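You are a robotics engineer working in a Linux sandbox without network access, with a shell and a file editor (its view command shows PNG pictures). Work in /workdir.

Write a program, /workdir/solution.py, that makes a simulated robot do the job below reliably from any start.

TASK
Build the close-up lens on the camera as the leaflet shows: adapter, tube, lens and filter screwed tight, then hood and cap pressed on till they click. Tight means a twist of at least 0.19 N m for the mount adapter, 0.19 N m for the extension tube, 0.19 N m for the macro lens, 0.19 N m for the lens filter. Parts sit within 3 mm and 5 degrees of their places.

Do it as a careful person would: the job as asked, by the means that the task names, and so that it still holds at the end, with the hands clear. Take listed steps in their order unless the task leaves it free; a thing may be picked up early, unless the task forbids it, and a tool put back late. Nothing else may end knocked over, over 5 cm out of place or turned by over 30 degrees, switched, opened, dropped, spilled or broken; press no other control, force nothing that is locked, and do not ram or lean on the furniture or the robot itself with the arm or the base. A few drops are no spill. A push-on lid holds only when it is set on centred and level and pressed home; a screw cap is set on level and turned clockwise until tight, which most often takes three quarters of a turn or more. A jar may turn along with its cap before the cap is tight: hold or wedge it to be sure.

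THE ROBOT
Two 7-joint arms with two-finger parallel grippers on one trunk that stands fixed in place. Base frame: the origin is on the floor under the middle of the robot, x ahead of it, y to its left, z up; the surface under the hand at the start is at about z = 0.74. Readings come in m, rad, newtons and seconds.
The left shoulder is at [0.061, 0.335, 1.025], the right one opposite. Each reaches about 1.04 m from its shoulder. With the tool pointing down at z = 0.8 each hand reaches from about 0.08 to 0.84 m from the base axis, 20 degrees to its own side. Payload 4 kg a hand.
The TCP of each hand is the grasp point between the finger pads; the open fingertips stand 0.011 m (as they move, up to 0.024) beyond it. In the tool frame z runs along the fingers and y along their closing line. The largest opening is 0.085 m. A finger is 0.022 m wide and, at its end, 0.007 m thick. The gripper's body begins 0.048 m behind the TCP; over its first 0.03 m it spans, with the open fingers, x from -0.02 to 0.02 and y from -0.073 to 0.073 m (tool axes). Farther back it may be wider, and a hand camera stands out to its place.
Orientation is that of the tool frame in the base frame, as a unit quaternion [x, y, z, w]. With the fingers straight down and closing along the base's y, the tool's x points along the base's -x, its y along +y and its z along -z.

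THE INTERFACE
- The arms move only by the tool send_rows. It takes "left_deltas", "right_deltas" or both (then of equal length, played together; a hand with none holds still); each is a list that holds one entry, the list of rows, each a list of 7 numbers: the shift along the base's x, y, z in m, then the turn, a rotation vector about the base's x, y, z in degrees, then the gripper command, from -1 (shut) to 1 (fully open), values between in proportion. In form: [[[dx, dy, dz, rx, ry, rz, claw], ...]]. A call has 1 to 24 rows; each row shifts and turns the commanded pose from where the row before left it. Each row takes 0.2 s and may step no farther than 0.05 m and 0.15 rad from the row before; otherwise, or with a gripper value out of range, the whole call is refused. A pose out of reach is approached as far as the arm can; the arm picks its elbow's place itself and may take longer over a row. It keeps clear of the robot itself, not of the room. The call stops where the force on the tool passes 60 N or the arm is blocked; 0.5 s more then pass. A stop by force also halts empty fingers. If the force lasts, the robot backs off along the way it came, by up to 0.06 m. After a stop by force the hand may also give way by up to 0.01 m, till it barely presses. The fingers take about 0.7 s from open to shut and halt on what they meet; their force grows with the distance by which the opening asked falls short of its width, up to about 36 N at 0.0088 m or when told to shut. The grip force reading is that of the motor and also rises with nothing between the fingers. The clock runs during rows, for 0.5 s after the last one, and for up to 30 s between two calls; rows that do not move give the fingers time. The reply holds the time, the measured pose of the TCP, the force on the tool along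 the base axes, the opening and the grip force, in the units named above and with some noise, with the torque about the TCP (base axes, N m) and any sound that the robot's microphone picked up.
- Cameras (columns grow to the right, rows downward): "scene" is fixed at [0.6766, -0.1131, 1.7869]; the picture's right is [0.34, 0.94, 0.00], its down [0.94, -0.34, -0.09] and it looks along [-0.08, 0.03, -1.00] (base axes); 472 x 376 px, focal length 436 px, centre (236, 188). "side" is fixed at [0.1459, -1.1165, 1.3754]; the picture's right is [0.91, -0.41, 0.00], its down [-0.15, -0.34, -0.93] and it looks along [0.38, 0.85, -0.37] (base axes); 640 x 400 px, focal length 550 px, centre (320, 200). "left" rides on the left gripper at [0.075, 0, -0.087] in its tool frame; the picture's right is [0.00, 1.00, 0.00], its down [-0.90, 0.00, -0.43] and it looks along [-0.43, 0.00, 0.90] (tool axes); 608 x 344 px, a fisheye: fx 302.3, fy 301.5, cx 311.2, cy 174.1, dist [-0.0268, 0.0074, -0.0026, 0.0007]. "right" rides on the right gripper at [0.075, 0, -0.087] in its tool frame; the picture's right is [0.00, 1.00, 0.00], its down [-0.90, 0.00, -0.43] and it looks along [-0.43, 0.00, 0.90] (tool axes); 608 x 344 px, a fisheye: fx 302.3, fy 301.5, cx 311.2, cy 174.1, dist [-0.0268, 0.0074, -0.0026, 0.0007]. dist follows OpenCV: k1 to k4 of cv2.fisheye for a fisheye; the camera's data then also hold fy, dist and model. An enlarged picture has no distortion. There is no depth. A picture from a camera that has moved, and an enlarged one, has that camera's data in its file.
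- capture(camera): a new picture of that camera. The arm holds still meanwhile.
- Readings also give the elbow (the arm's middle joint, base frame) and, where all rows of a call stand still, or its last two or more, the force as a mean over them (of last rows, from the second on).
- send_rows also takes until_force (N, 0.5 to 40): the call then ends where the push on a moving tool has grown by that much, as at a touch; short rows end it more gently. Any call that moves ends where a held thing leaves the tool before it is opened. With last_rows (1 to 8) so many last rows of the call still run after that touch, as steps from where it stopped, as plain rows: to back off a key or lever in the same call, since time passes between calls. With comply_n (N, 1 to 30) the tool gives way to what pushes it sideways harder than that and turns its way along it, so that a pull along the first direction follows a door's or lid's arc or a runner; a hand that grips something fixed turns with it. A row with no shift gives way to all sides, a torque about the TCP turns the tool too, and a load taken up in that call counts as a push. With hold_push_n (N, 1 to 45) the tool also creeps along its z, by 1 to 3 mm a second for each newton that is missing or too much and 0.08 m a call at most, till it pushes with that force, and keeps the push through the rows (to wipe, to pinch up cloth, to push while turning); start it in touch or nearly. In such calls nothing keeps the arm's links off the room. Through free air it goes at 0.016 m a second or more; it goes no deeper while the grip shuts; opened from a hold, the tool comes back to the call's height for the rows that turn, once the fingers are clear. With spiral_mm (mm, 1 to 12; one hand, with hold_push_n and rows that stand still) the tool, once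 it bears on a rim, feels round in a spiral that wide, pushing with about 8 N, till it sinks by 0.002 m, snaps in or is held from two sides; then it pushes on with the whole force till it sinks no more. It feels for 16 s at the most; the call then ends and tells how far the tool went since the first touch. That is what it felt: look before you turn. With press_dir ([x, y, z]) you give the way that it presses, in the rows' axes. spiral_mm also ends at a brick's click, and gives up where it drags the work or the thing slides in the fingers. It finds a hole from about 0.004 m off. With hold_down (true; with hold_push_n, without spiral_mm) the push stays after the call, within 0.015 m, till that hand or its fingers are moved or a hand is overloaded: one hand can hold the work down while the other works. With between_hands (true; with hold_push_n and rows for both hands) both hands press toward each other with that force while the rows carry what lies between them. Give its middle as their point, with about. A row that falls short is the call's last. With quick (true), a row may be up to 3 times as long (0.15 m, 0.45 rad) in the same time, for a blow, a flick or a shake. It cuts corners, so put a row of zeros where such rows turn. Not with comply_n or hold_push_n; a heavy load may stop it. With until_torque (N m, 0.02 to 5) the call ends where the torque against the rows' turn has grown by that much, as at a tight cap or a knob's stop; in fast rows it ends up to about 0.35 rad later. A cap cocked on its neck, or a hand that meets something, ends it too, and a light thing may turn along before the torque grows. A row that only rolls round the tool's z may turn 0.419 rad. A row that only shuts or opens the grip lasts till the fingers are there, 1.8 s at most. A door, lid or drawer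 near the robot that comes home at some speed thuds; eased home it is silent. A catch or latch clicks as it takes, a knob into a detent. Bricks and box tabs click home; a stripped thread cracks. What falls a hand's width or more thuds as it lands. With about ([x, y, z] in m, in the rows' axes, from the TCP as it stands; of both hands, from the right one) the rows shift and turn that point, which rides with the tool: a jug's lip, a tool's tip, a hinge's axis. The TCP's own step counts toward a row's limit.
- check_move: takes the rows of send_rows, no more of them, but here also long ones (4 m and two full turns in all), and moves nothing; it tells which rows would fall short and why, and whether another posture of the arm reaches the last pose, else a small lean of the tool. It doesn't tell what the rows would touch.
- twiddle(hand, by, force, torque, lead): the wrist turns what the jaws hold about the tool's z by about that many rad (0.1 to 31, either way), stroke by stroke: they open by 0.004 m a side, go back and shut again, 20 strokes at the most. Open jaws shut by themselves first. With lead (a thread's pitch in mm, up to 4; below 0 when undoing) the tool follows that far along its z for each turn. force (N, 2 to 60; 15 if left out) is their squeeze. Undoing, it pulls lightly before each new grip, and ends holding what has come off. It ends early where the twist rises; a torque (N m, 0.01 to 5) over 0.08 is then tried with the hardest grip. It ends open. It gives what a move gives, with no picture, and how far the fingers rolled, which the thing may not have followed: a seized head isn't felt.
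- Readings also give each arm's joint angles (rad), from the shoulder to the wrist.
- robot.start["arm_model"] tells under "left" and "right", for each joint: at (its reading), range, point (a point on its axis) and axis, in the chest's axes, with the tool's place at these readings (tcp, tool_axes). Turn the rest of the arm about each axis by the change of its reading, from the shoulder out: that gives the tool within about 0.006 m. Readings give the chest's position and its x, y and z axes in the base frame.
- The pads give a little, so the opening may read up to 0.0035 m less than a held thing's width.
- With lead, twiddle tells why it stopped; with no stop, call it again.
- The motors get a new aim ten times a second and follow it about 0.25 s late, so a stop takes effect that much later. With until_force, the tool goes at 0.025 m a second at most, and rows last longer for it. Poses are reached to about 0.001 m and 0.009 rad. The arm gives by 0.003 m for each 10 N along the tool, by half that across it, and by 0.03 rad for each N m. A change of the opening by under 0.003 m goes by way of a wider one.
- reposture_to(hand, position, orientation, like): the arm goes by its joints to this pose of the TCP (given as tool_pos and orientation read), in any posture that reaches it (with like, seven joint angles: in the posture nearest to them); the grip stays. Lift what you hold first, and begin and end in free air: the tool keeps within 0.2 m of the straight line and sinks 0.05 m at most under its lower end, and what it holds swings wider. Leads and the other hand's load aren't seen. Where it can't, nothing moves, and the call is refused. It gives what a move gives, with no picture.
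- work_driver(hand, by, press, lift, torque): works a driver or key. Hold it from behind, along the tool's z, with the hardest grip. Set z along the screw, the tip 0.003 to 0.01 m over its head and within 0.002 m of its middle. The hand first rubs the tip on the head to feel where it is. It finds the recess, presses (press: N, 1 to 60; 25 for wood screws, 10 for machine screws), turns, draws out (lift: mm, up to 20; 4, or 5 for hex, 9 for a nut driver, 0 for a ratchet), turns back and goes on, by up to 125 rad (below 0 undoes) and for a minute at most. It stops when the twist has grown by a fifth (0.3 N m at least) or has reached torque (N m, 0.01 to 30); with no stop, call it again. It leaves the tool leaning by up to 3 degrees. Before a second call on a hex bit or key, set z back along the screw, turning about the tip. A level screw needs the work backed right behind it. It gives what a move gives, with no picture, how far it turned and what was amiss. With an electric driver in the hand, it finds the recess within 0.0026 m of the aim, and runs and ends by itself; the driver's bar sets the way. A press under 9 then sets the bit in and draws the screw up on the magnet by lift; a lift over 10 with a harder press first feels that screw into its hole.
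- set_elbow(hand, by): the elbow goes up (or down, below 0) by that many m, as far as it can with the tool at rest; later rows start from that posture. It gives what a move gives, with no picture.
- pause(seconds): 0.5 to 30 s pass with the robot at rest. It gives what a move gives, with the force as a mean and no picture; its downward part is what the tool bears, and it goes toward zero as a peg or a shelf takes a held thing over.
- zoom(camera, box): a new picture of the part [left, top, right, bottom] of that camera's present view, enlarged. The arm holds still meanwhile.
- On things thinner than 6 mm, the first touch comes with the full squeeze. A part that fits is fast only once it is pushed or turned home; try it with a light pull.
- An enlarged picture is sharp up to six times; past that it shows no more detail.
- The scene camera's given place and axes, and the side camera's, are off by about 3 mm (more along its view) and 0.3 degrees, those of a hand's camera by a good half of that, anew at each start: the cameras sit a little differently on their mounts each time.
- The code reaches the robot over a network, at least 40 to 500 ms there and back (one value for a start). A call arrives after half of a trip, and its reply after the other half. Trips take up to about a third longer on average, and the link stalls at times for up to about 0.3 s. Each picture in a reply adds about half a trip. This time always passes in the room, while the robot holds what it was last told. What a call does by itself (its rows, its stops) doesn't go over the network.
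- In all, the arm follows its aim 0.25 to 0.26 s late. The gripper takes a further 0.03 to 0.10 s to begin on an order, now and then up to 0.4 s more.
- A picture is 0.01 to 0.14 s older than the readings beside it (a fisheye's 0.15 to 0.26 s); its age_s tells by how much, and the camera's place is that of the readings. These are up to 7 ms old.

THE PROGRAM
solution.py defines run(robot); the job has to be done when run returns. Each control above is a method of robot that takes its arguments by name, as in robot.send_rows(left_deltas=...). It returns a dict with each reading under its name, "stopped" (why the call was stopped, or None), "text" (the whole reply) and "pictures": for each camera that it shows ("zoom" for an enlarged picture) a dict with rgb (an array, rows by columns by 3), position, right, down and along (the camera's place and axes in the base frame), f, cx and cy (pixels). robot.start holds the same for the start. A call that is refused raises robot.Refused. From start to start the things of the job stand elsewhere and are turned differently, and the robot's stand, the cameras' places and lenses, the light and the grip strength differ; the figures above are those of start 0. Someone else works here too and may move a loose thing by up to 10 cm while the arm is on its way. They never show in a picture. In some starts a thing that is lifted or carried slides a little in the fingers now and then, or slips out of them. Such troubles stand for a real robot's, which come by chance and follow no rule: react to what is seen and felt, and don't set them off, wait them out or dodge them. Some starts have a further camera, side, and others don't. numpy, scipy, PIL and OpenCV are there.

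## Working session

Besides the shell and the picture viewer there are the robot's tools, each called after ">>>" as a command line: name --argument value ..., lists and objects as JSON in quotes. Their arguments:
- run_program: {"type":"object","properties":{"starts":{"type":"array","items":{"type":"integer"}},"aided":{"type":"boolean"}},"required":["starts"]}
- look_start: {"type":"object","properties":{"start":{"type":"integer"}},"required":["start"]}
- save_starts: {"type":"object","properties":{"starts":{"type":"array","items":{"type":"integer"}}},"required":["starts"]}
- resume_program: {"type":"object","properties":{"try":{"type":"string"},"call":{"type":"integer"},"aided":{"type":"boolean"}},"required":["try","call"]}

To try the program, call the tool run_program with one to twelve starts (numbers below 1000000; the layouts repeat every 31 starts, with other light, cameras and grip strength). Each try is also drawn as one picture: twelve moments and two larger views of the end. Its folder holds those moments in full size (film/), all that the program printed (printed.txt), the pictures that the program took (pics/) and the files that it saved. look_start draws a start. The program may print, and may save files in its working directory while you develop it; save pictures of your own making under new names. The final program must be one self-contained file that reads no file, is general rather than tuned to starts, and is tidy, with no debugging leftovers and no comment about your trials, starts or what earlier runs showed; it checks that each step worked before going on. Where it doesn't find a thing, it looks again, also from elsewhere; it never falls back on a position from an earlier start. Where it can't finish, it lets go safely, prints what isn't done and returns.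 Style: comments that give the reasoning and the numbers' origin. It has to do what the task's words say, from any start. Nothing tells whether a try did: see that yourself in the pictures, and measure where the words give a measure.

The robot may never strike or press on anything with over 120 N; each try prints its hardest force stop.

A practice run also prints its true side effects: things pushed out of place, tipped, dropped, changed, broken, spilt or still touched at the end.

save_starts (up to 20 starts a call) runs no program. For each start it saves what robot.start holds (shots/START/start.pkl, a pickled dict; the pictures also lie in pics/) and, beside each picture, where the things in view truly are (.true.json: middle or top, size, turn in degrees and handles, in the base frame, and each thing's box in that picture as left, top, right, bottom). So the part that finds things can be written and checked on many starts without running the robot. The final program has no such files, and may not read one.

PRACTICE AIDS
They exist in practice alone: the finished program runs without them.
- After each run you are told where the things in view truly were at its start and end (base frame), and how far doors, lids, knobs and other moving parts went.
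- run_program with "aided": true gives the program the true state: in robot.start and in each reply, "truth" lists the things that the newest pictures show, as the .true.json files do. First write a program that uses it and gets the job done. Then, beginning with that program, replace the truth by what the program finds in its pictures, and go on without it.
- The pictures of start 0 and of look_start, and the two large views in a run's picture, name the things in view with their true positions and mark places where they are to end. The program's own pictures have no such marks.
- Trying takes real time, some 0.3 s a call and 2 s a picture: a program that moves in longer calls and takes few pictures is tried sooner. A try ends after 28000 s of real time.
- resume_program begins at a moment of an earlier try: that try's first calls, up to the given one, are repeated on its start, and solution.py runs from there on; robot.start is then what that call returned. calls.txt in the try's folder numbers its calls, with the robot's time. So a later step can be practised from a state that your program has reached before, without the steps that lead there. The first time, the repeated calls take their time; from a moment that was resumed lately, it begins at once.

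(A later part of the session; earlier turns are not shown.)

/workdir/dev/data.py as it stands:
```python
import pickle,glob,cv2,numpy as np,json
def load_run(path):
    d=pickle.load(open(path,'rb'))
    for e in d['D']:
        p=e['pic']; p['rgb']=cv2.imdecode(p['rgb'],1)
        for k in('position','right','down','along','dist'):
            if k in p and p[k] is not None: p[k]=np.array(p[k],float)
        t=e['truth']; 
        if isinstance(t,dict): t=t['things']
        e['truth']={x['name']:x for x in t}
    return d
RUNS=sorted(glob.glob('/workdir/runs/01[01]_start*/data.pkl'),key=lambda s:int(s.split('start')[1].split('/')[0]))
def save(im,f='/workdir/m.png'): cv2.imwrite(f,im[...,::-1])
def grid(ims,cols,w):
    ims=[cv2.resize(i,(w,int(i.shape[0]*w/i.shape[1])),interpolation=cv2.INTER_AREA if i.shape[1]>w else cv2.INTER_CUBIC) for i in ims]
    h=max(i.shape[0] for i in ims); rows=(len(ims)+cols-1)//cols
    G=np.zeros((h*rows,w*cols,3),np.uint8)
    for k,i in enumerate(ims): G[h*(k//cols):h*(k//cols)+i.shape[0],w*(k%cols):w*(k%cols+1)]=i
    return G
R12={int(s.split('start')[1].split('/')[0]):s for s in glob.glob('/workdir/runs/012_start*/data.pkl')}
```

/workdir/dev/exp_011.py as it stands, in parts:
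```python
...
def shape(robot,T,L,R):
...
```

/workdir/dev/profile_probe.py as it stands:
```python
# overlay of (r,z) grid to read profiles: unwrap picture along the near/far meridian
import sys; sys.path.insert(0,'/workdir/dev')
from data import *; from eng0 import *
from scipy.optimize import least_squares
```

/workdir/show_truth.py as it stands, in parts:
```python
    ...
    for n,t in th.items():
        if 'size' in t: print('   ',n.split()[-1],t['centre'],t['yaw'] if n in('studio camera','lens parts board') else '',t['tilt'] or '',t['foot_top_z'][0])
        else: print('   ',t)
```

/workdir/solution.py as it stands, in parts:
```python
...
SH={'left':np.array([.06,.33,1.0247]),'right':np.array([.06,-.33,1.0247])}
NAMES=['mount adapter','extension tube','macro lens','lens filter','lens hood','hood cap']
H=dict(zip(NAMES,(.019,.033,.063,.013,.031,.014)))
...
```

```bash
cd /workdir && rm dev/profile_probe.py src/a_shapes.py && cat > dev/vis1.py <<'E'
import cv2
import numpy as np
from scipy.spatial.transform import Rotation
MM = 0.001
UP = np.array([0.0, 0.0, 1.0])
SPIGOT = 5 * MM
def unit(v):
    return v / np.linalg.norm(v, axis=-1, keepdims=True)
def frame(z, towards=(1.0, 0.0, 0.0)):
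    y = unit(np.cross(z, np.add(towards, [3e-7, 2e-7, 1e-7])))
    return np.array([np.cross(y, z), y, z])
def angle(a, b):
    return float(np.degrees(np.arccos(np.clip(np.dot(a, b), -1, 1))))
class Pose:
    def __init__(self, middle, axis=UP):
        self.middle, self.axis = np.array(middle, float), unit(np.array(axis, float))
    @property
    def tilt(self): return angle(self.axis, UP)
    def __repr__(s): return 'Pose(%s tilt %.1f az %.0f)'%(np.round(s.middle*1000,1),s.tilt,np.degrees(np.arctan2(s.axis[1],s.axis[0])))
def circles(rings, count):
    turn = (np.arange(count) + 0.5) * 2 * np.pi / count
    c, s = np.tile(np.cos(turn), len(rings)), np.tile(np.sin(turn), len(rings))
    r, z = np.repeat(rings, count, 0).T
    return np.c_[r * c, r * s, z], np.c_[-s, c, 0 * c]
class Shape:
    CELL = 0.2 * MM
    def __init__(self, name, outline, rims):
        self.name = name
        outline = np.array(outline, float) * MM
        self.radius, self.height = outline.max(0); self.flank=self.radius
        self.rims = np.array(rims, float) * MM - [0, self.height / 2]
        section = np.zeros((int(self.height / self.CELL) + 4, int(self.radius / self.CELL) + 4), np.uint8)
        cv2.fillPoly(section, [np.round(outline / self.CELL + [0, 1]).astype(np.int32)], 1)
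        self.section = cv2.erode(section, np.ones((7, 7), np.uint8))
    def in_sight(self, points, eye):
        steps = np.arange(1.2, 2000*np.hypot(self.radius,self.height/2), 1.2) * MM
        ray = points[:, None] + steps[:, None] * unit(eye - points)[:, None]
        r = np.hypot(ray[..., 0], ray[..., 1]) / self.CELL + 0.5
        z = (ray[..., 2] + self.height / 2) / self.CELL + 1.5
        rows, columns = self.section.shape
        return ~self.section[np.clip(z, 0, rows - 1).astype(int), np.minimum(r, columns - 1).astype(int)].any(1)
    def edges(self, pose, eye, count=48):
        axes = frame(pose.axis, eye - pose.middle)
        eye = axes @ (eye - pose.middle)
        points, tangents = circles(self.rims, count)
        ring = np.repeat(np.arange(len(self.rims)), count)
        seen = self.in_sight(points, eye)
        points, tangents, ring = points[seen], tangents[seen], ring[seen]
        if eye[0] > 1.2 * self.radius and self.height>10*MM:
            step = 2*np.pi*self.radius/count * np.linalg.norm(eye) / eye[0]
            z = np.arange(SPIGOT + step / 2, self.height - step / 4, step) - self.height / 2
            x = self.flank ** 2 / eye[0]
            flanks = np.array([(x, side * np.sqrt(self.flank ** 2 - x * x), h) for side in (-1, 1) for h in z]).reshape(-1, 3)
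            points, tangents = np.r_[points, flanks], np.r_[tangents, np.tile(UP, (len(flanks), 1))]
            ring = np.r_[ring, np.full(len(flanks), -1)]
        self.last=(ring,points,axes)
        return pose.middle + points @ axes, tangents @ axes
class Picture:
    def __init__(s,rgb,origin,axes,f,middle,blind=None):
        s.rgb,s.origin,s.axes,s.f,s.middle=rgb,np.asarray(origin,float),np.asarray(axes,float),f,np.asarray(middle,float)
        s.K=np.array([[f,0,middle[0]],[0,f,middle[1]],[0,0,1]])
        s.blind=np.zeros(rgb.shape[:2],np.uint8) if blind is None and rgb is not None else blind
        s._smooth=None
    @property
    def smooth(s):
        if s._smooth is None: s._smooth=cv2.GaussianBlur(s.rgb.astype(np.float32),(0,0),0.9)
        return s._smooth
    def project(s,P):
        q=(P-s.origin)@s.axes.T; return s.middle+s.f*q[...,:2]/q[...,2:]
    def patch(s,centre,pixel,size):
        d=centre-s.origin; dist=np.linalg.norm(d); p=Picture(None,s.origin,frame(d/dist,s.axes[0]),dist/pixel,[(size-1)/2]*2)
        Hm=p.K@p.axes@s.axes.T@np.linalg.inv(s.K)
        p.rgb=cv2.warpPerspective(s.rgb,Hm,(size,size),flags=cv2.INTER_CUBIC); return p
    def sample(s,image,uv,outside=0):
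        flat=uv.reshape(len(uv),-1,2).astype(np.float32)
        out=cv2.remap(image,flat,None,cv2.INTER_LINEAR,borderValue=outside)
        return out.reshape(uv.shape[:-1]+image.shape[2:])
    def crossings(s,points,tangents,reach):
        """edges met along each point's normal: normals in 3d (per metre of shift), offsets (m), strengths"""
        ray=points-s.origin; normal=unit(np.cross(ray,tangents))
        uv=s.project(points); across=(s.project(points+1e-4*normal)-uv)/1e-4; along=unit(s.project(points+1e-4*tangents)-uv)
        side=np.stack([-along[:,1],along[:,0]],1); scale=(across*side).sum(1); side*=np.sign(scale)[:,None]; scale=np.abs(scale)
        ok=(s.sample(s.blind,uv[:,None],255)[:,0]==0)&(np.abs((unit(ray)*tangents).sum(1))<0.95)
        n=int(reach*np.median(scale))+3; t=np.arange(-n,n+1)
        w=max(1.0,np.median(scale)*0.35*MM)
        strip=s.sample(s.smooth,uv[:,None,None]+t[:,None,None]*side[:,None,None]+w*np.arange(-2,3)[:,None]*along[:,None,None])
        line=strip.mean(2)
        step=np.linalg.norm(line[:,2:]-line[:,:-2],axis=2)/(2*np.sqrt(3))
        slant=np.linalg.norm(strip[:,1:-1,3:].mean(2)-strip[:,1:-1,:2].mean(2),axis=2)/(3*w*np.sqrt(3))
        contrast=np.maximum(step-slant,0)/(line[:,1:-1].mean(2)+20)
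        a,b,c=step[:,:-2],step[:,1:-1],step[:,2:]
        strength=np.where((b>a)&(b>=c),contrast[:,1:-1]**2/(contrast[:,1:-1]**2+C0**2),0)
        offset=(t[2:-2]+0.5*(a-c)/np.minimum(a-2*b+c,-1e-6))/scale[:,None]
        top=np.argsort(-strength,1)[:,:8]
        return ok,normal,np.take_along_axis(offset,top,1),np.take_along_axis(strength,top,1)
C0=0.03
rng=np.random.default_rng(0)
def fit(shape,guess,pictures,shift=3*MM,turn=6.0,blur=0.3*MM,detail=False,rounds=(1.0,0.35)):
    spread=np.r_[np.broadcast_to(shift,3),[np.radians(turn)]*2]; state=np.zeros(5); sides=frame(guess.axis)[:2]
    def posed(x): return Pose(guess.middle+x[:3],Rotation.from_rotvec(x[3:]@sides).apply(guess.axis))
    for k,wide in enumerate(rounds):
        pose=posed(state); reach=wide*2*(spread[:3].max()+spread[3]*shape.radius/2)+3*blur
        J,O,S,I=[],[],[],[]
        for i,p in enumerate(pictures):
            points,tangents=shape.edges(pose,p.origin); ok,normal,o,s=p.crossings(points,tangents,reach)
            J.append(np.c_[normal,np.cross(points-pose.middle,normal)@sides.T][ok]); O.append(o[ok]); S.append(s[ok])
            if detail: I.append(dict(ring=shape.last[0][ok],local=shape.last[1][ok],axes=shape.last[2],points=points[ok],normal=normal[ok],o=o[ok],s=s[ok],view=i))
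        J,O,S=np.concatenate(J),np.concatenate(O),np.concatenate(S)
        if len(J)<20: return guess,0.0
        def table(sigma):
            grid=np.arange(-reach,reach,sigma/2)
            T=(S[:,None]*np.exp(-0.5*((grid[:,None]-O[:,None])/sigma)**2)).max(2)
            T=T-0.5*T.mean(1,keepdims=True); T[:,[0,-1]]=0
            return T
        def score(D,T,sigma):
            at=np.clip((D@J.T+reach)/(sigma/2)+0.5,0,T.shape[1]-1).astype(int)
            return T[np.arange(len(J)),at].mean(1)-0.01*(((state+D)/spread)**2).sum(1)
        elite=np.zeros((1,5)); cov=np.diag((spread*wide)**2)
        for sigma in np.geomspace(max(reach/8,blur),max(reach/24,blur),3):
            T=table(sigma)
            for _ in range(3):
                D=np.r_[elite,elite[rng.integers(len(elite),size=300)]+rng.standard_normal((300,5))@np.linalg.cholesky(cov).T]
                elite=D[np.argsort(-score(D,T,sigma))[:20]]
                cov=0.6*np.cov(elite.T)+np.diag((spread*wide*0.04)**2)
        d=elite[0]
        for _ in range(6):
            e=O-(J@d)[:,None]; W=S*np.exp(-0.5*(e/blur)**2); j=W.argmax(1); r=np.arange(len(J)); w=W[r,j]/blur**2/len(J)
            d=d+np.linalg.solve((J.T*w)@J+np.diag(0.002/spread**2),J.T@(w*e[r,j])-0.002*(state+d)/spread**2)
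        state=state+d
    q=float(W.max(1).mean())
    if detail: return posed(state),q,I,d
    return posed(state),q
sp=lambda b,s:[(b,0),(s-1,0),(s,1),(s,5)]
SH=[Shape('mount adapter',sp(20.5,23.2)+[(28,5),(28,19),(20.9,19),(20.9,13),(20.5,13)],[(20.5,0),(22.8,.4),(27.7,5.3),(27.7,18.7),(21.1,18.8),(20.7,13)]),
Shape('extension tube',sp(18.2,20.6)+[(25,5),(25,33),(20.9,33),(20.9,27),(18.2,27)],[(18.2,0),(20.2,.4),(24.7,5.3),(24.7,32.7),(21.1,32.8),(18.2,27),(24.8,23),(24.8,29)]),
Shape('macro lens',[(0,1),(18.2,1)]+sp(18.2,20.6)+[(27,5),(27,63),(23.3,63),(23.3,57),(18.2,57),(18.2,55),(0,55)],[(18.2,0),(20.2,.4),(26.7,5.3),(26.7,62.7),(23.5,62.8),(18.2,57),(27,9),(27,14),(27,56.3),(27,58.4)]),
Shape('lens filter',[(0,2),(20.5,2)]+sp(20.5,23)+[(26,5),(26,13),(23.3,13),(23.3,7),(20.5,7),(20.5,5),(0,5)],[(20.5,0),(22.6,.4),(25.7,5.3),(25.7,12.7),(23.5,12.8),(20.5,7)]),
Shape('lens hood',sp(20.5,23)+[(27,5),(27,31),(24.4,31),(24.4,25),(20.5,25)],[(20.5,0),(22.6,.4),(26.7,5.3),(26.7,30.7),(24.6,30.8),(20.5,25)]),
Shape('hood cap',[(0,0),(23,0),(24.1,1),(24.1,5),(28,5),(28,13),(26,14),(0,14)],[(23.6,.4),(27.7,5.3),(27.5,12.8),(19.5,14)]),
Shape('studio camera',[(22.7,0),(28,0),(28,2),(22.7,2)],[(28,2),(22.7,2)])]
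SH={s.name:s for s in SH}
def pic(e):
    p=e['pic']; return Picture(p['rgb'],p['position'],[p['right'],p['down'],p['along']],p['f'],[p['cx'],p['cy']])
def bright(rgb,g=0.5): 
    x=rgb.astype(np.float32); return (255*np.clip(x/np.percentile(x,97),0,1)**g).astype(np.uint8)
def draw(shape,pose,p,pixel=0.0002,size=400):
    q=p.patch(pose.middle,pixel,size); im=bright(q.rgb); P,_=shape.edges(pose,p.origin)
    for u,v in q.project(P): cv2.circle(im,(int(u*16),int(v*16)),20,(0,255,0),-1,cv2.LINE_AA,4)
    return im
E
cat > dev/t1.py <<'E'
import sys,time; sys.path.insert(0,'/workdir/dev')
from data import *; from vis1 import *
ims=[]
want=[('at:mount adapter',4),('held:mount adapter',29),('held:extension tube',14),('around:extension tube',25),('held:macro lens',25),('around:macro lens',24),('held:lens filter',6),('around:lens filter',6),('held:lens hood',24),('around:lens hood',24),('held:hood cap',29),('around:hood cap',16)]
for t,s in want:
    e=[e for e in load_run(R12[s])['D'] if e['tag']==t][0]; n=t.split(':')[1]; c=np.array(e['truth'][n]['centre'])
    ax=UP if not t.startswith('around') else Rotation.from_quat(e['q']).apply(UP)
    t0=time.time(); pose,q=fit(SH[n],Pose(c,ax),[pic(e)]); print(t,pose,(pose.middle-c).round(4),round(angle(ax,pose.axis),1),round(q,2),round(time.time()-t0,2))
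    ims.append(draw(SH[n],pose,pic(e),0.00016,500))
save(grid(ims,4,500))
E
python dev/t1.py
```

```text
at:mount adapter Pose([ 690.3 -162.   761.1] tilt 1.2 az -178) [-0.0017  0.001   0.0011] 1.2 0.63 0.1
held:mount adapter Pose([567.7 187.4 853.9] tilt 0.9 az 125) [-0.0013  0.0004  0.0019] 0.9 0.75 0.09
held:extension tube Pose([675.7 343.7 856.9] tilt 0.8 az 174) [-0.0023  0.0007  0.0049] 0.8 0.69 0.12
around:extension tube Pose([447.3  -2.2 968.4] tilt 89.9 az 89) [-0.0027 -0.0032 -0.0026] 1.6 0.57 0.13
held:macro lens Pose([547.6 -82.3 837.6] tilt 0.1 az 25) [-0.0034 -0.0023  0.0006] 0.1 0.6 0.13
around:macro lens Pose([449.   -2.6 971.4] tilt 83.1 az -91) [-0.001  -0.0006  0.0024] 6.6 0.62 0.12
held:lens filter Pose([640.7 134.4 851.4] tilt 0.4 az -162) [-0.0013  0.0014  0.0004] 0.4 0.74 0.08
around:lens filter Pose([ 4.501e+02 -9.000e-01  9.678e+02] tilt 90.3 az 89) [ 0.0001 -0.0009 -0.0022] 1.1 0.68 0.08
held:lens hood Pose([551.  142.8 853.9] tilt 0.7 az 164) [-0.     -0.0002  0.0009] 0.7 0.67 0.09
around:lens hood Pose([450.2  -4.7 971.4] tilt 90.5 az 90) [-0.0008 -0.0037  0.0004] 0.7 0.57 0.1
held:hood cap Pose([546.   75.6 854.3] tilt 0.4 az 97) [-0.002  -0.0004  0.0033] 0.4 0.69 0.07
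around:hood cap Pose([451.9   1.1 969.4] tilt 87.9 az 89) [ 0.0009 -0.0009 -0.0006] 2.5 0.62 0.07
```

View /workdir/m.png

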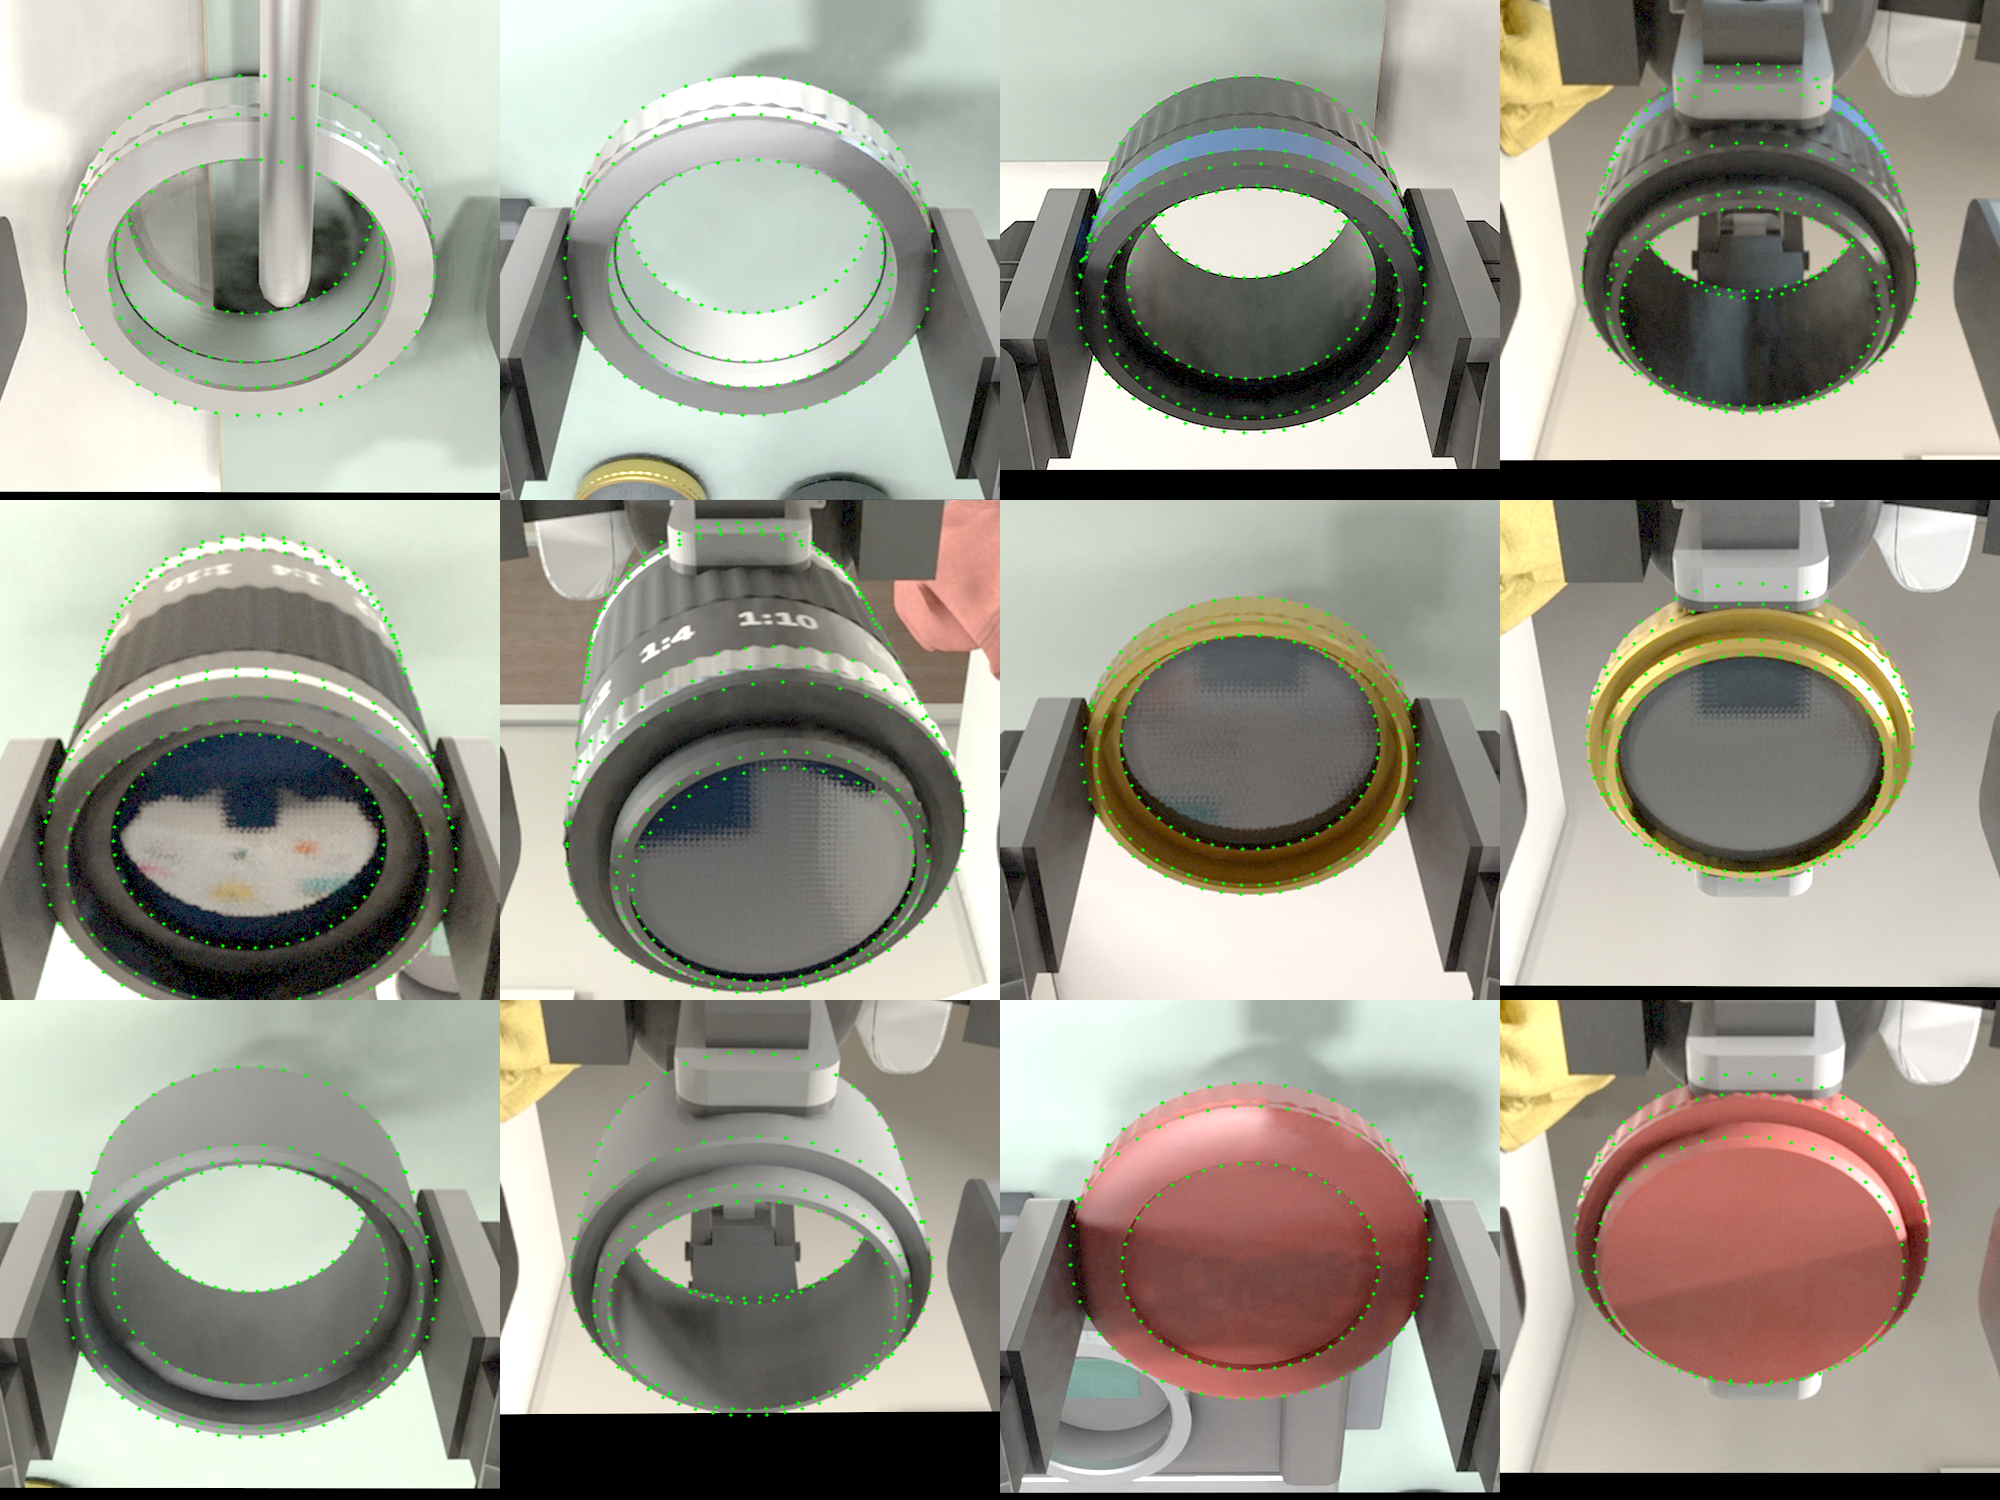

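```bash
cd /workdir; ls; ls dev
```

```text
dev
m.png
pics
runs
shots
show_truth.py
solution.py
src
start0
base0.py
data.py
eng0.py
exp_011.py
exp_012.py
layouts.py
mont.py
t1.py
util.py
vis1.py
```

```bash
cd /workdir; cat dev/vis1.py; cat dev/data.py
```

```text
import cv2
import numpy as np
from scipy.spatial.transform import Rotation
MM = 0.001
UP = np.array([0.0, 0.0, 1.0])
SPIGOT = 5 * MM
def unit(v):
    return v / np.linalg.norm(v, axis=-1, keepdims=True)
def frame(z, towards=(1.0, 0.0, 0.0)):
    y = unit(np.cross(z, np.add(towards, [3e-7, 2e-7, 1e-7])))
    return np.array([np.cross(y, z), y, z])
def angle(a, b):
    return float(np.degrees(np.arccos(np.clip(np.dot(a, b), -1, 1))))
class Pose:
    def __init__(self, middle, axis=UP):
        self.middle, self.axis = np.array(middle, float), unit(np.array(axis, float))
    @property
    def tilt(self): return angle(self.axis, UP)
    def __repr__(s): return 'Pose(%s tilt %.1f az %.0f)'%(np.round(s.middle*1000,1),s.tilt,np.degrees(np.arctan2(s.axis[1],s.axis[0])))
def circles(rings, count):
    turn = (np.arange(count) + 0.5) * 2 * np.pi / count
    c, s = np.tile(np.cos(turn), len(rings)), np.tile(np.sin(turn), len(rings))
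    r, z = np.repeat(rings, count, 0).T
    return np.c_[r * c, r * s, z], np.c_[-s, c, 0 * c]
class Shape:
    CELL = 0.2 * MM
    def __init__(self, name, outline, rims):
        self.name = name
        outline = np.array(outline, float) * MM
        self.radius, self.height = outline.max(0); self.flank=self.radius
        self.rims = np.array(rims, float) * MM - [0, self.height / 2]
        section = np.zeros((int(self.height / self.CELL) + 4, int(self.radius / self.CELL) + 4), np.uint8)
        cv2.fillPoly(section, [np.round(outline / self.CELL + [0, 1]).astype(np.int32)], 1)
        self.section = cv2.erode(section, np.ones((7, 7), np.uint8))
    def in_sight(self, points, eye):
        steps = np.arange(1.2, 2000*np.hypot(self.radius,self.height/2), 1.2) * MM
        ray = points[:, None] + steps[:, None] * unit(eye - points)[:, None]
        r = np.hypot(ray[..., 0], ray[..., 1]) / self.CELL + 0.5
        z = (ray[..., 2] + self.height / 2) / self.CELL + 1.5
        rows, columns = self.section.shape
        return ~self.section[np.clip(z, 0, rows - 1).astype(int), np.minimum(r, columns - 1).astype(int)].any(1)
    def edges(self, pose, eye, count=48):
        axes = frame(pose.axis, eye - pose.middle)
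        eye = axes @ (eye - pose.middle)
        points, tangents = circles(self.rims, count)
        ring = np.repeat(np.arange(len(self.rims)), count)
        seen = self.in_sight(points, eye)
        points, tangents, ring = points[seen], tangents[seen], ring[seen]
        if eye[0] > 1.2 * self.radius and self.height>10*MM:
            step = 2*np.pi*self.radius/count * np.linalg.norm(eye) / eye[0]
            z = np.arange(SPIGOT + step / 2, self.height - step / 4, step) - self.height / 2
            x = self.flank ** 2 / eye[0]
            flanks = np.array([(x, side * np.sqrt(self.flank ** 2 - x * x), h) for side in (-1, 1) for h in z]).reshape(-1, 3)
            points, tangents = np.r_[points, flanks], np.r_[tangents, np.tile(UP, (len(flanks), 1))]
            ring = np.r_[ring, np.full(len(flanks), -1)]
        self.last=(ring,points,axes)
        return pose.middle + points @ axes, tangents @ axes
class Picture:
    def __init__(s,rgb,origin,axes,f,middle,blind=None):
        s.rgb,s.origin,s.axes,s.f,s.middle=rgb,np.asarray(origin,float),np.asarray(axes,float),f,np.asarray(middle,float)
        s.K=np.array([[f,0,middle[0]],[0,f,middle[1]],[0,0,1]])
        s.blind=np.zeros(rgb.shape[:2],np.uint8) if blind is None and rgb is not None else blind
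        s._smooth=None
    @property
    def smooth(s):
        if s._smooth is None: s._smooth=cv2.GaussianBlur(s.rgb.astype(np.float32),(0,0),0.9)
        return s._smooth
    def project(s,P):
        q=(P-s.origin)@s.axes.T; return s.middle+s.f*q[...,:2]/q[...,2:]
    def patch(s,centre,pixel,size):
        d=centre-s.origin; dist=np.linalg.norm(d); p=Picture(None,s.origin,frame(d/dist,s.axes[0]),dist/pixel,[(size-1)/2]*2)
        Hm=p.K@p.axes@s.axes.T@np.linalg.inv(s.K)
        p.rgb=cv2.warpPerspective(s.rgb,Hm,(size,size),flags=cv2.INTER_CUBIC); return p
    def sample(s,image,uv,outside=0):
        flat=uv.reshape(len(uv),-1,2).astype(np.float32)
        out=cv2.remap(image,flat,None,cv2.INTER_LINEAR,borderValue=outside)
        return out.reshape(uv.shape[:-1]+image.shape[2:])
    def crossings(s,points,tangents,reach):
        """edges met along each point's normal: normals in 3d (per metre of shift), offsets (m), strengths"""
        ray=points-s.origin; normal=unit(np.cross(ray,tangents))
        uv=s.project(points); across=(s.project(points+1e-4*normal)-uv)/1e-4; along=unit(s.project(points+1e-4*tangents)-uv)
        side=np.stack([-along[:,1],along[:,0]],1); scale=(across*side).sum(1); side*=np.sign(scale)[:,None]; scale=np.abs(scale)
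        ok=(s.sample(s.blind,uv[:,None],255)[:,0]==0)&(np.abs((unit(ray)*tangents).sum(1))<0.95)
        n=int(reach*np.median(scale))+3; t=np.arange(-n,n+1)
        w=max(1.0,np.median(scale)*0.35*MM)
        strip=s.sample(s.smooth,uv[:,None,None]+t[:,None,None]*side[:,None,None]+w*np.arange(-2,3)[:,None]*along[:,None,None])
        line=strip.mean(2)
        step=np.linalg.norm(line[:,2:]-line[:,:-2],axis=2)/(2*np.sqrt(3))
        slant=np.linalg.norm(strip[:,1:-1,3:].mean(2)-strip[:,1:-1,:2].mean(2),axis=2)/(3*w*np.sqrt(3))
        contrast=np.maximum(step-slant,0)/(line[:,1:-1].mean(2)+20)
        a,b,c=step[:,:-2],step[:,1:-1],step[:,2:]
        strength=np.where((b>a)&(b>=c),contrast[:,1:-1]**2/(contrast[:,1:-1]**2+C0**2),0)
        offset=(t[2:-2]+0.5*(a-c)/np.minimum(a-2*b+c,-1e-6))/scale[:,None]
        top=np.argsort(-strength,1)[:,:8]
        return ok,normal,np.take_along_axis(offset,top,1),np.take_along_axis(strength,top,1)
C0=0.03
rng=np.random.default_rng(0)
def fit(shape,guess,pictures,shift=3*MM,turn=6.0,blur=0.3*MM,detail=False,rounds=(1.0,0.35)):
    spread=np.r_[np.broadcast_to(shift,3),[np.radians(turn)]*2]; state=np.zeros(5); sides=frame(guess.axis)[:2]
    def posed(x): return Pose(guess.middle+x[:3],Rotation.from_rotvec(x[3:]@sides).apply(guess.axis))
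    for k,wide in enumerate(rounds):
        pose=posed(state); reach=wide*2*(spread[:3].max()+spread[3]*shape.radius/2)+3*blur
        J,O,S,I=[],[],[],[]
        for i,p in enumerate(pictures):
            points,tangents=shape.edges(pose,p.origin); ok,normal,o,s=p.crossings(points,tangents,reach)
            J.append(np.c_[normal,np.cross(points-pose.middle,normal)@sides.T][ok]); O.append(o[ok]); S.append(s[ok])
            if detail: I.append(dict(ring=shape.last[0][ok],local=shape.last[1][ok],axes=shape.last[2],points=points[ok],normal=normal[ok],o=o[ok],s=s[ok],view=i))
        J,O,S=np.concatenate(J),np.concatenate(O),np.concatenate(S)
        if len(J)<20: return guess,0.0
        def table(sigma):
            grid=np.arange(-reach,reach,sigma/2)
            T=(S[:,None]*np.exp(-0.5*((grid[:,None]-O[:,None])/sigma)**2)).max(2)
            T=T-0.5*T.mean(1,keepdims=True); T[:,[0,-1]]=0
            return T
        def score(D,T,sigma):
            at=np.clip((D@J.T+reach)/(sigma/2)+0.5,0,T.shape[1]-1).astype(int)
            return T[np.arange(len(J)),at].mean(1)-0.01*(((state+D)/spread)**2).sum(1)
        elite=np.zeros((1,5)); cov=np.diag((spread*wide)**2)
        for sigma in np.geomspace(max(reach/8,blur),max(reach/24,blur),3):
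            T=table(sigma)
            for _ in range(3):
                D=np.r_[elite,elite[rng.integers(len(elite),size=300)]+rng.standard_normal((300,5))@np.linalg.cholesky(cov).T]
                elite=D[np.argsort(-score(D,T,sigma))[:20]]
                cov=0.6*np.cov(elite.T)+np.diag((spread*wide*0.04)**2)
        d=elite[0]
        for _ in range(6):
            e=O-(J@d)[:,None]; W=S*np.exp(-0.5*(e/blur)**2); j=W.argmax(1); r=np.arange(len(J)); w=W[r,j]/blur**2/len(J)
            d=d+np.linalg.solve((J.T*w)@J+np.diag(0.002/spread**2),J.T@(w*e[r,j])-0.002*(state+d)/spread**2)
        state=state+d
    q=float(W.max(1).mean())
    if detail: return posed(state),q,I,d
    return posed(state),q
sp=lambda b,s:[(b,0),(s-1,0),(s,1),(s,5)]
SH=[Shape('mount adapter',sp(20.5,23.2)+[(28,5),(28,19),(20.9,19),(20.9,13),(20.5,13)],[(20.5,0),(22.8,.4),(27.7,5.3),(27.7,18.7),(21.1,18.8),(20.7,13)]),
Shape('extension tube',sp(18.2,20.6)+[(25,5),(25,33),(20.9,33),(20.9,27),(18.2,27)],[(18.2,0),(20.2,.4),(24.7,5.3),(24.7,32.7),(21.1,32.8),(18.2,27),(24.8,23),(24.8,29)]),
Shape('macro lens',[(0,1),(18.2,1)]+sp(18.2,20.6)+[(27,5),(27,63),(23.3,63),(23.3,57),(18.2,57),(18.2,55),(0,55)],[(18.2,0),(20.2,.4),(26.7,5.3),(26.7,62.7),(23.5,62.8),(18.2,57),(27,9),(27,14),(27,56.3),(27,58.4)]),
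Shape('lens filter',[(0,2),(20.5,2)]+sp(20.5,23)+[(26,5),(26,13),(23.3,13),(23.3,7),(20.5,7),(20.5,5),(0,5)],[(20.5,0),(22.6,.4),(25.7,5.3),(25.7,12.7),(23.5,12.8),(20.5,7)]),
Shape('lens hood',sp(20.5,23)+[(27,5),(27,31),(24.4,31),(24.4,25),(20.5,25)],[(20.5,0),(22.6,.4),(26.7,5.3),(26.7,30.7),(24.6,30.8),(20.5,25)]),
Shape('hood cap',[(0,0),(23,0),(24.1,1),(24.1,5),(28,5),(28,13),(26,14),(0,14)],[(23.6,.4),(27.7,5.3),(27.5,12.8),(19.5,14)]),
Shape('studio camera',[(22.7,0),(28,0),(28,2),(22.7,2)],[(28,2),(22.7,2)])]
SH={s.name:s for s in SH}
def pic(e):
    p=e['pic']; return Picture(p['rgb'],p['position'],[p['right'],p['down'],p['along']],p['f'],[p['cx'],p['cy']])
def bright(rgb,g=0.5): 
    x=rgb.astype(np.float32); return (255*np.clip(x/np.percentile(x,97),0,1)**g).astype(np.uint8)
def draw(shape,pose,p,pixel=0.0002,size=400):
    q=p.patch(pose.middle,pixel,size); im=bright(q.rgb); P,_=shape.edges(pose,p.origin)
    for u,v in q.project(P): cv2.circle(im,(int(u*16),int(v*16)),20,(0,255,0),-1,cv2.LINE_AA,4)
    return im
import pickle,glob,cv2,numpy as np,json
def load_run(path):
    d=pickle.load(open(path,'rb'))
    for e in d['D']:
        p=e['pic']; p['rgb']=cv2.imdecode(p['rgb'],1)
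        for k in('position','right','down','along','dist'):
            if k in p and p[k] is not None: p[k]=np.array(p[k],float)
        t=e['truth']; 
        if isinstance(t,dict): t=t['things']
        e['truth']={x['name']:x for x in t}
    return d
RUNS=sorted(glob.glob('/workdir/runs/01[01]_start*/data.pkl'),key=lambda s:int(s.split('start')[1].split('/')[0]))
def save(im,f='/workdir/m.png'): cv2.imwrite(f,im[...,::-1])
def grid(ims,cols,w):
    ims=[cv2.resize(i,(w,int(i.shape[0]*w/i.shape[1])),interpolation=cv2.INTER_AREA if i.shape[1]>w else cv2.INTER_CUBIC) for i in ims]
    h=max(i.shape[0] for i in ims); rows=(len(ims)+cols-1)//cols
    G=np.zeros((h*rows,w*cols,3),np.uint8)
    for k,i in enumerate(ims): G[h*(k//cols):h*(k//cols)+i.shape[0],w*(k%cols):w*(k%cols+1)]=i
    return G
R12={int(s.split('start')[1].split('/')[0]):s for s in glob.glob('/workdir/runs/012_start*/data.pkl')}
```

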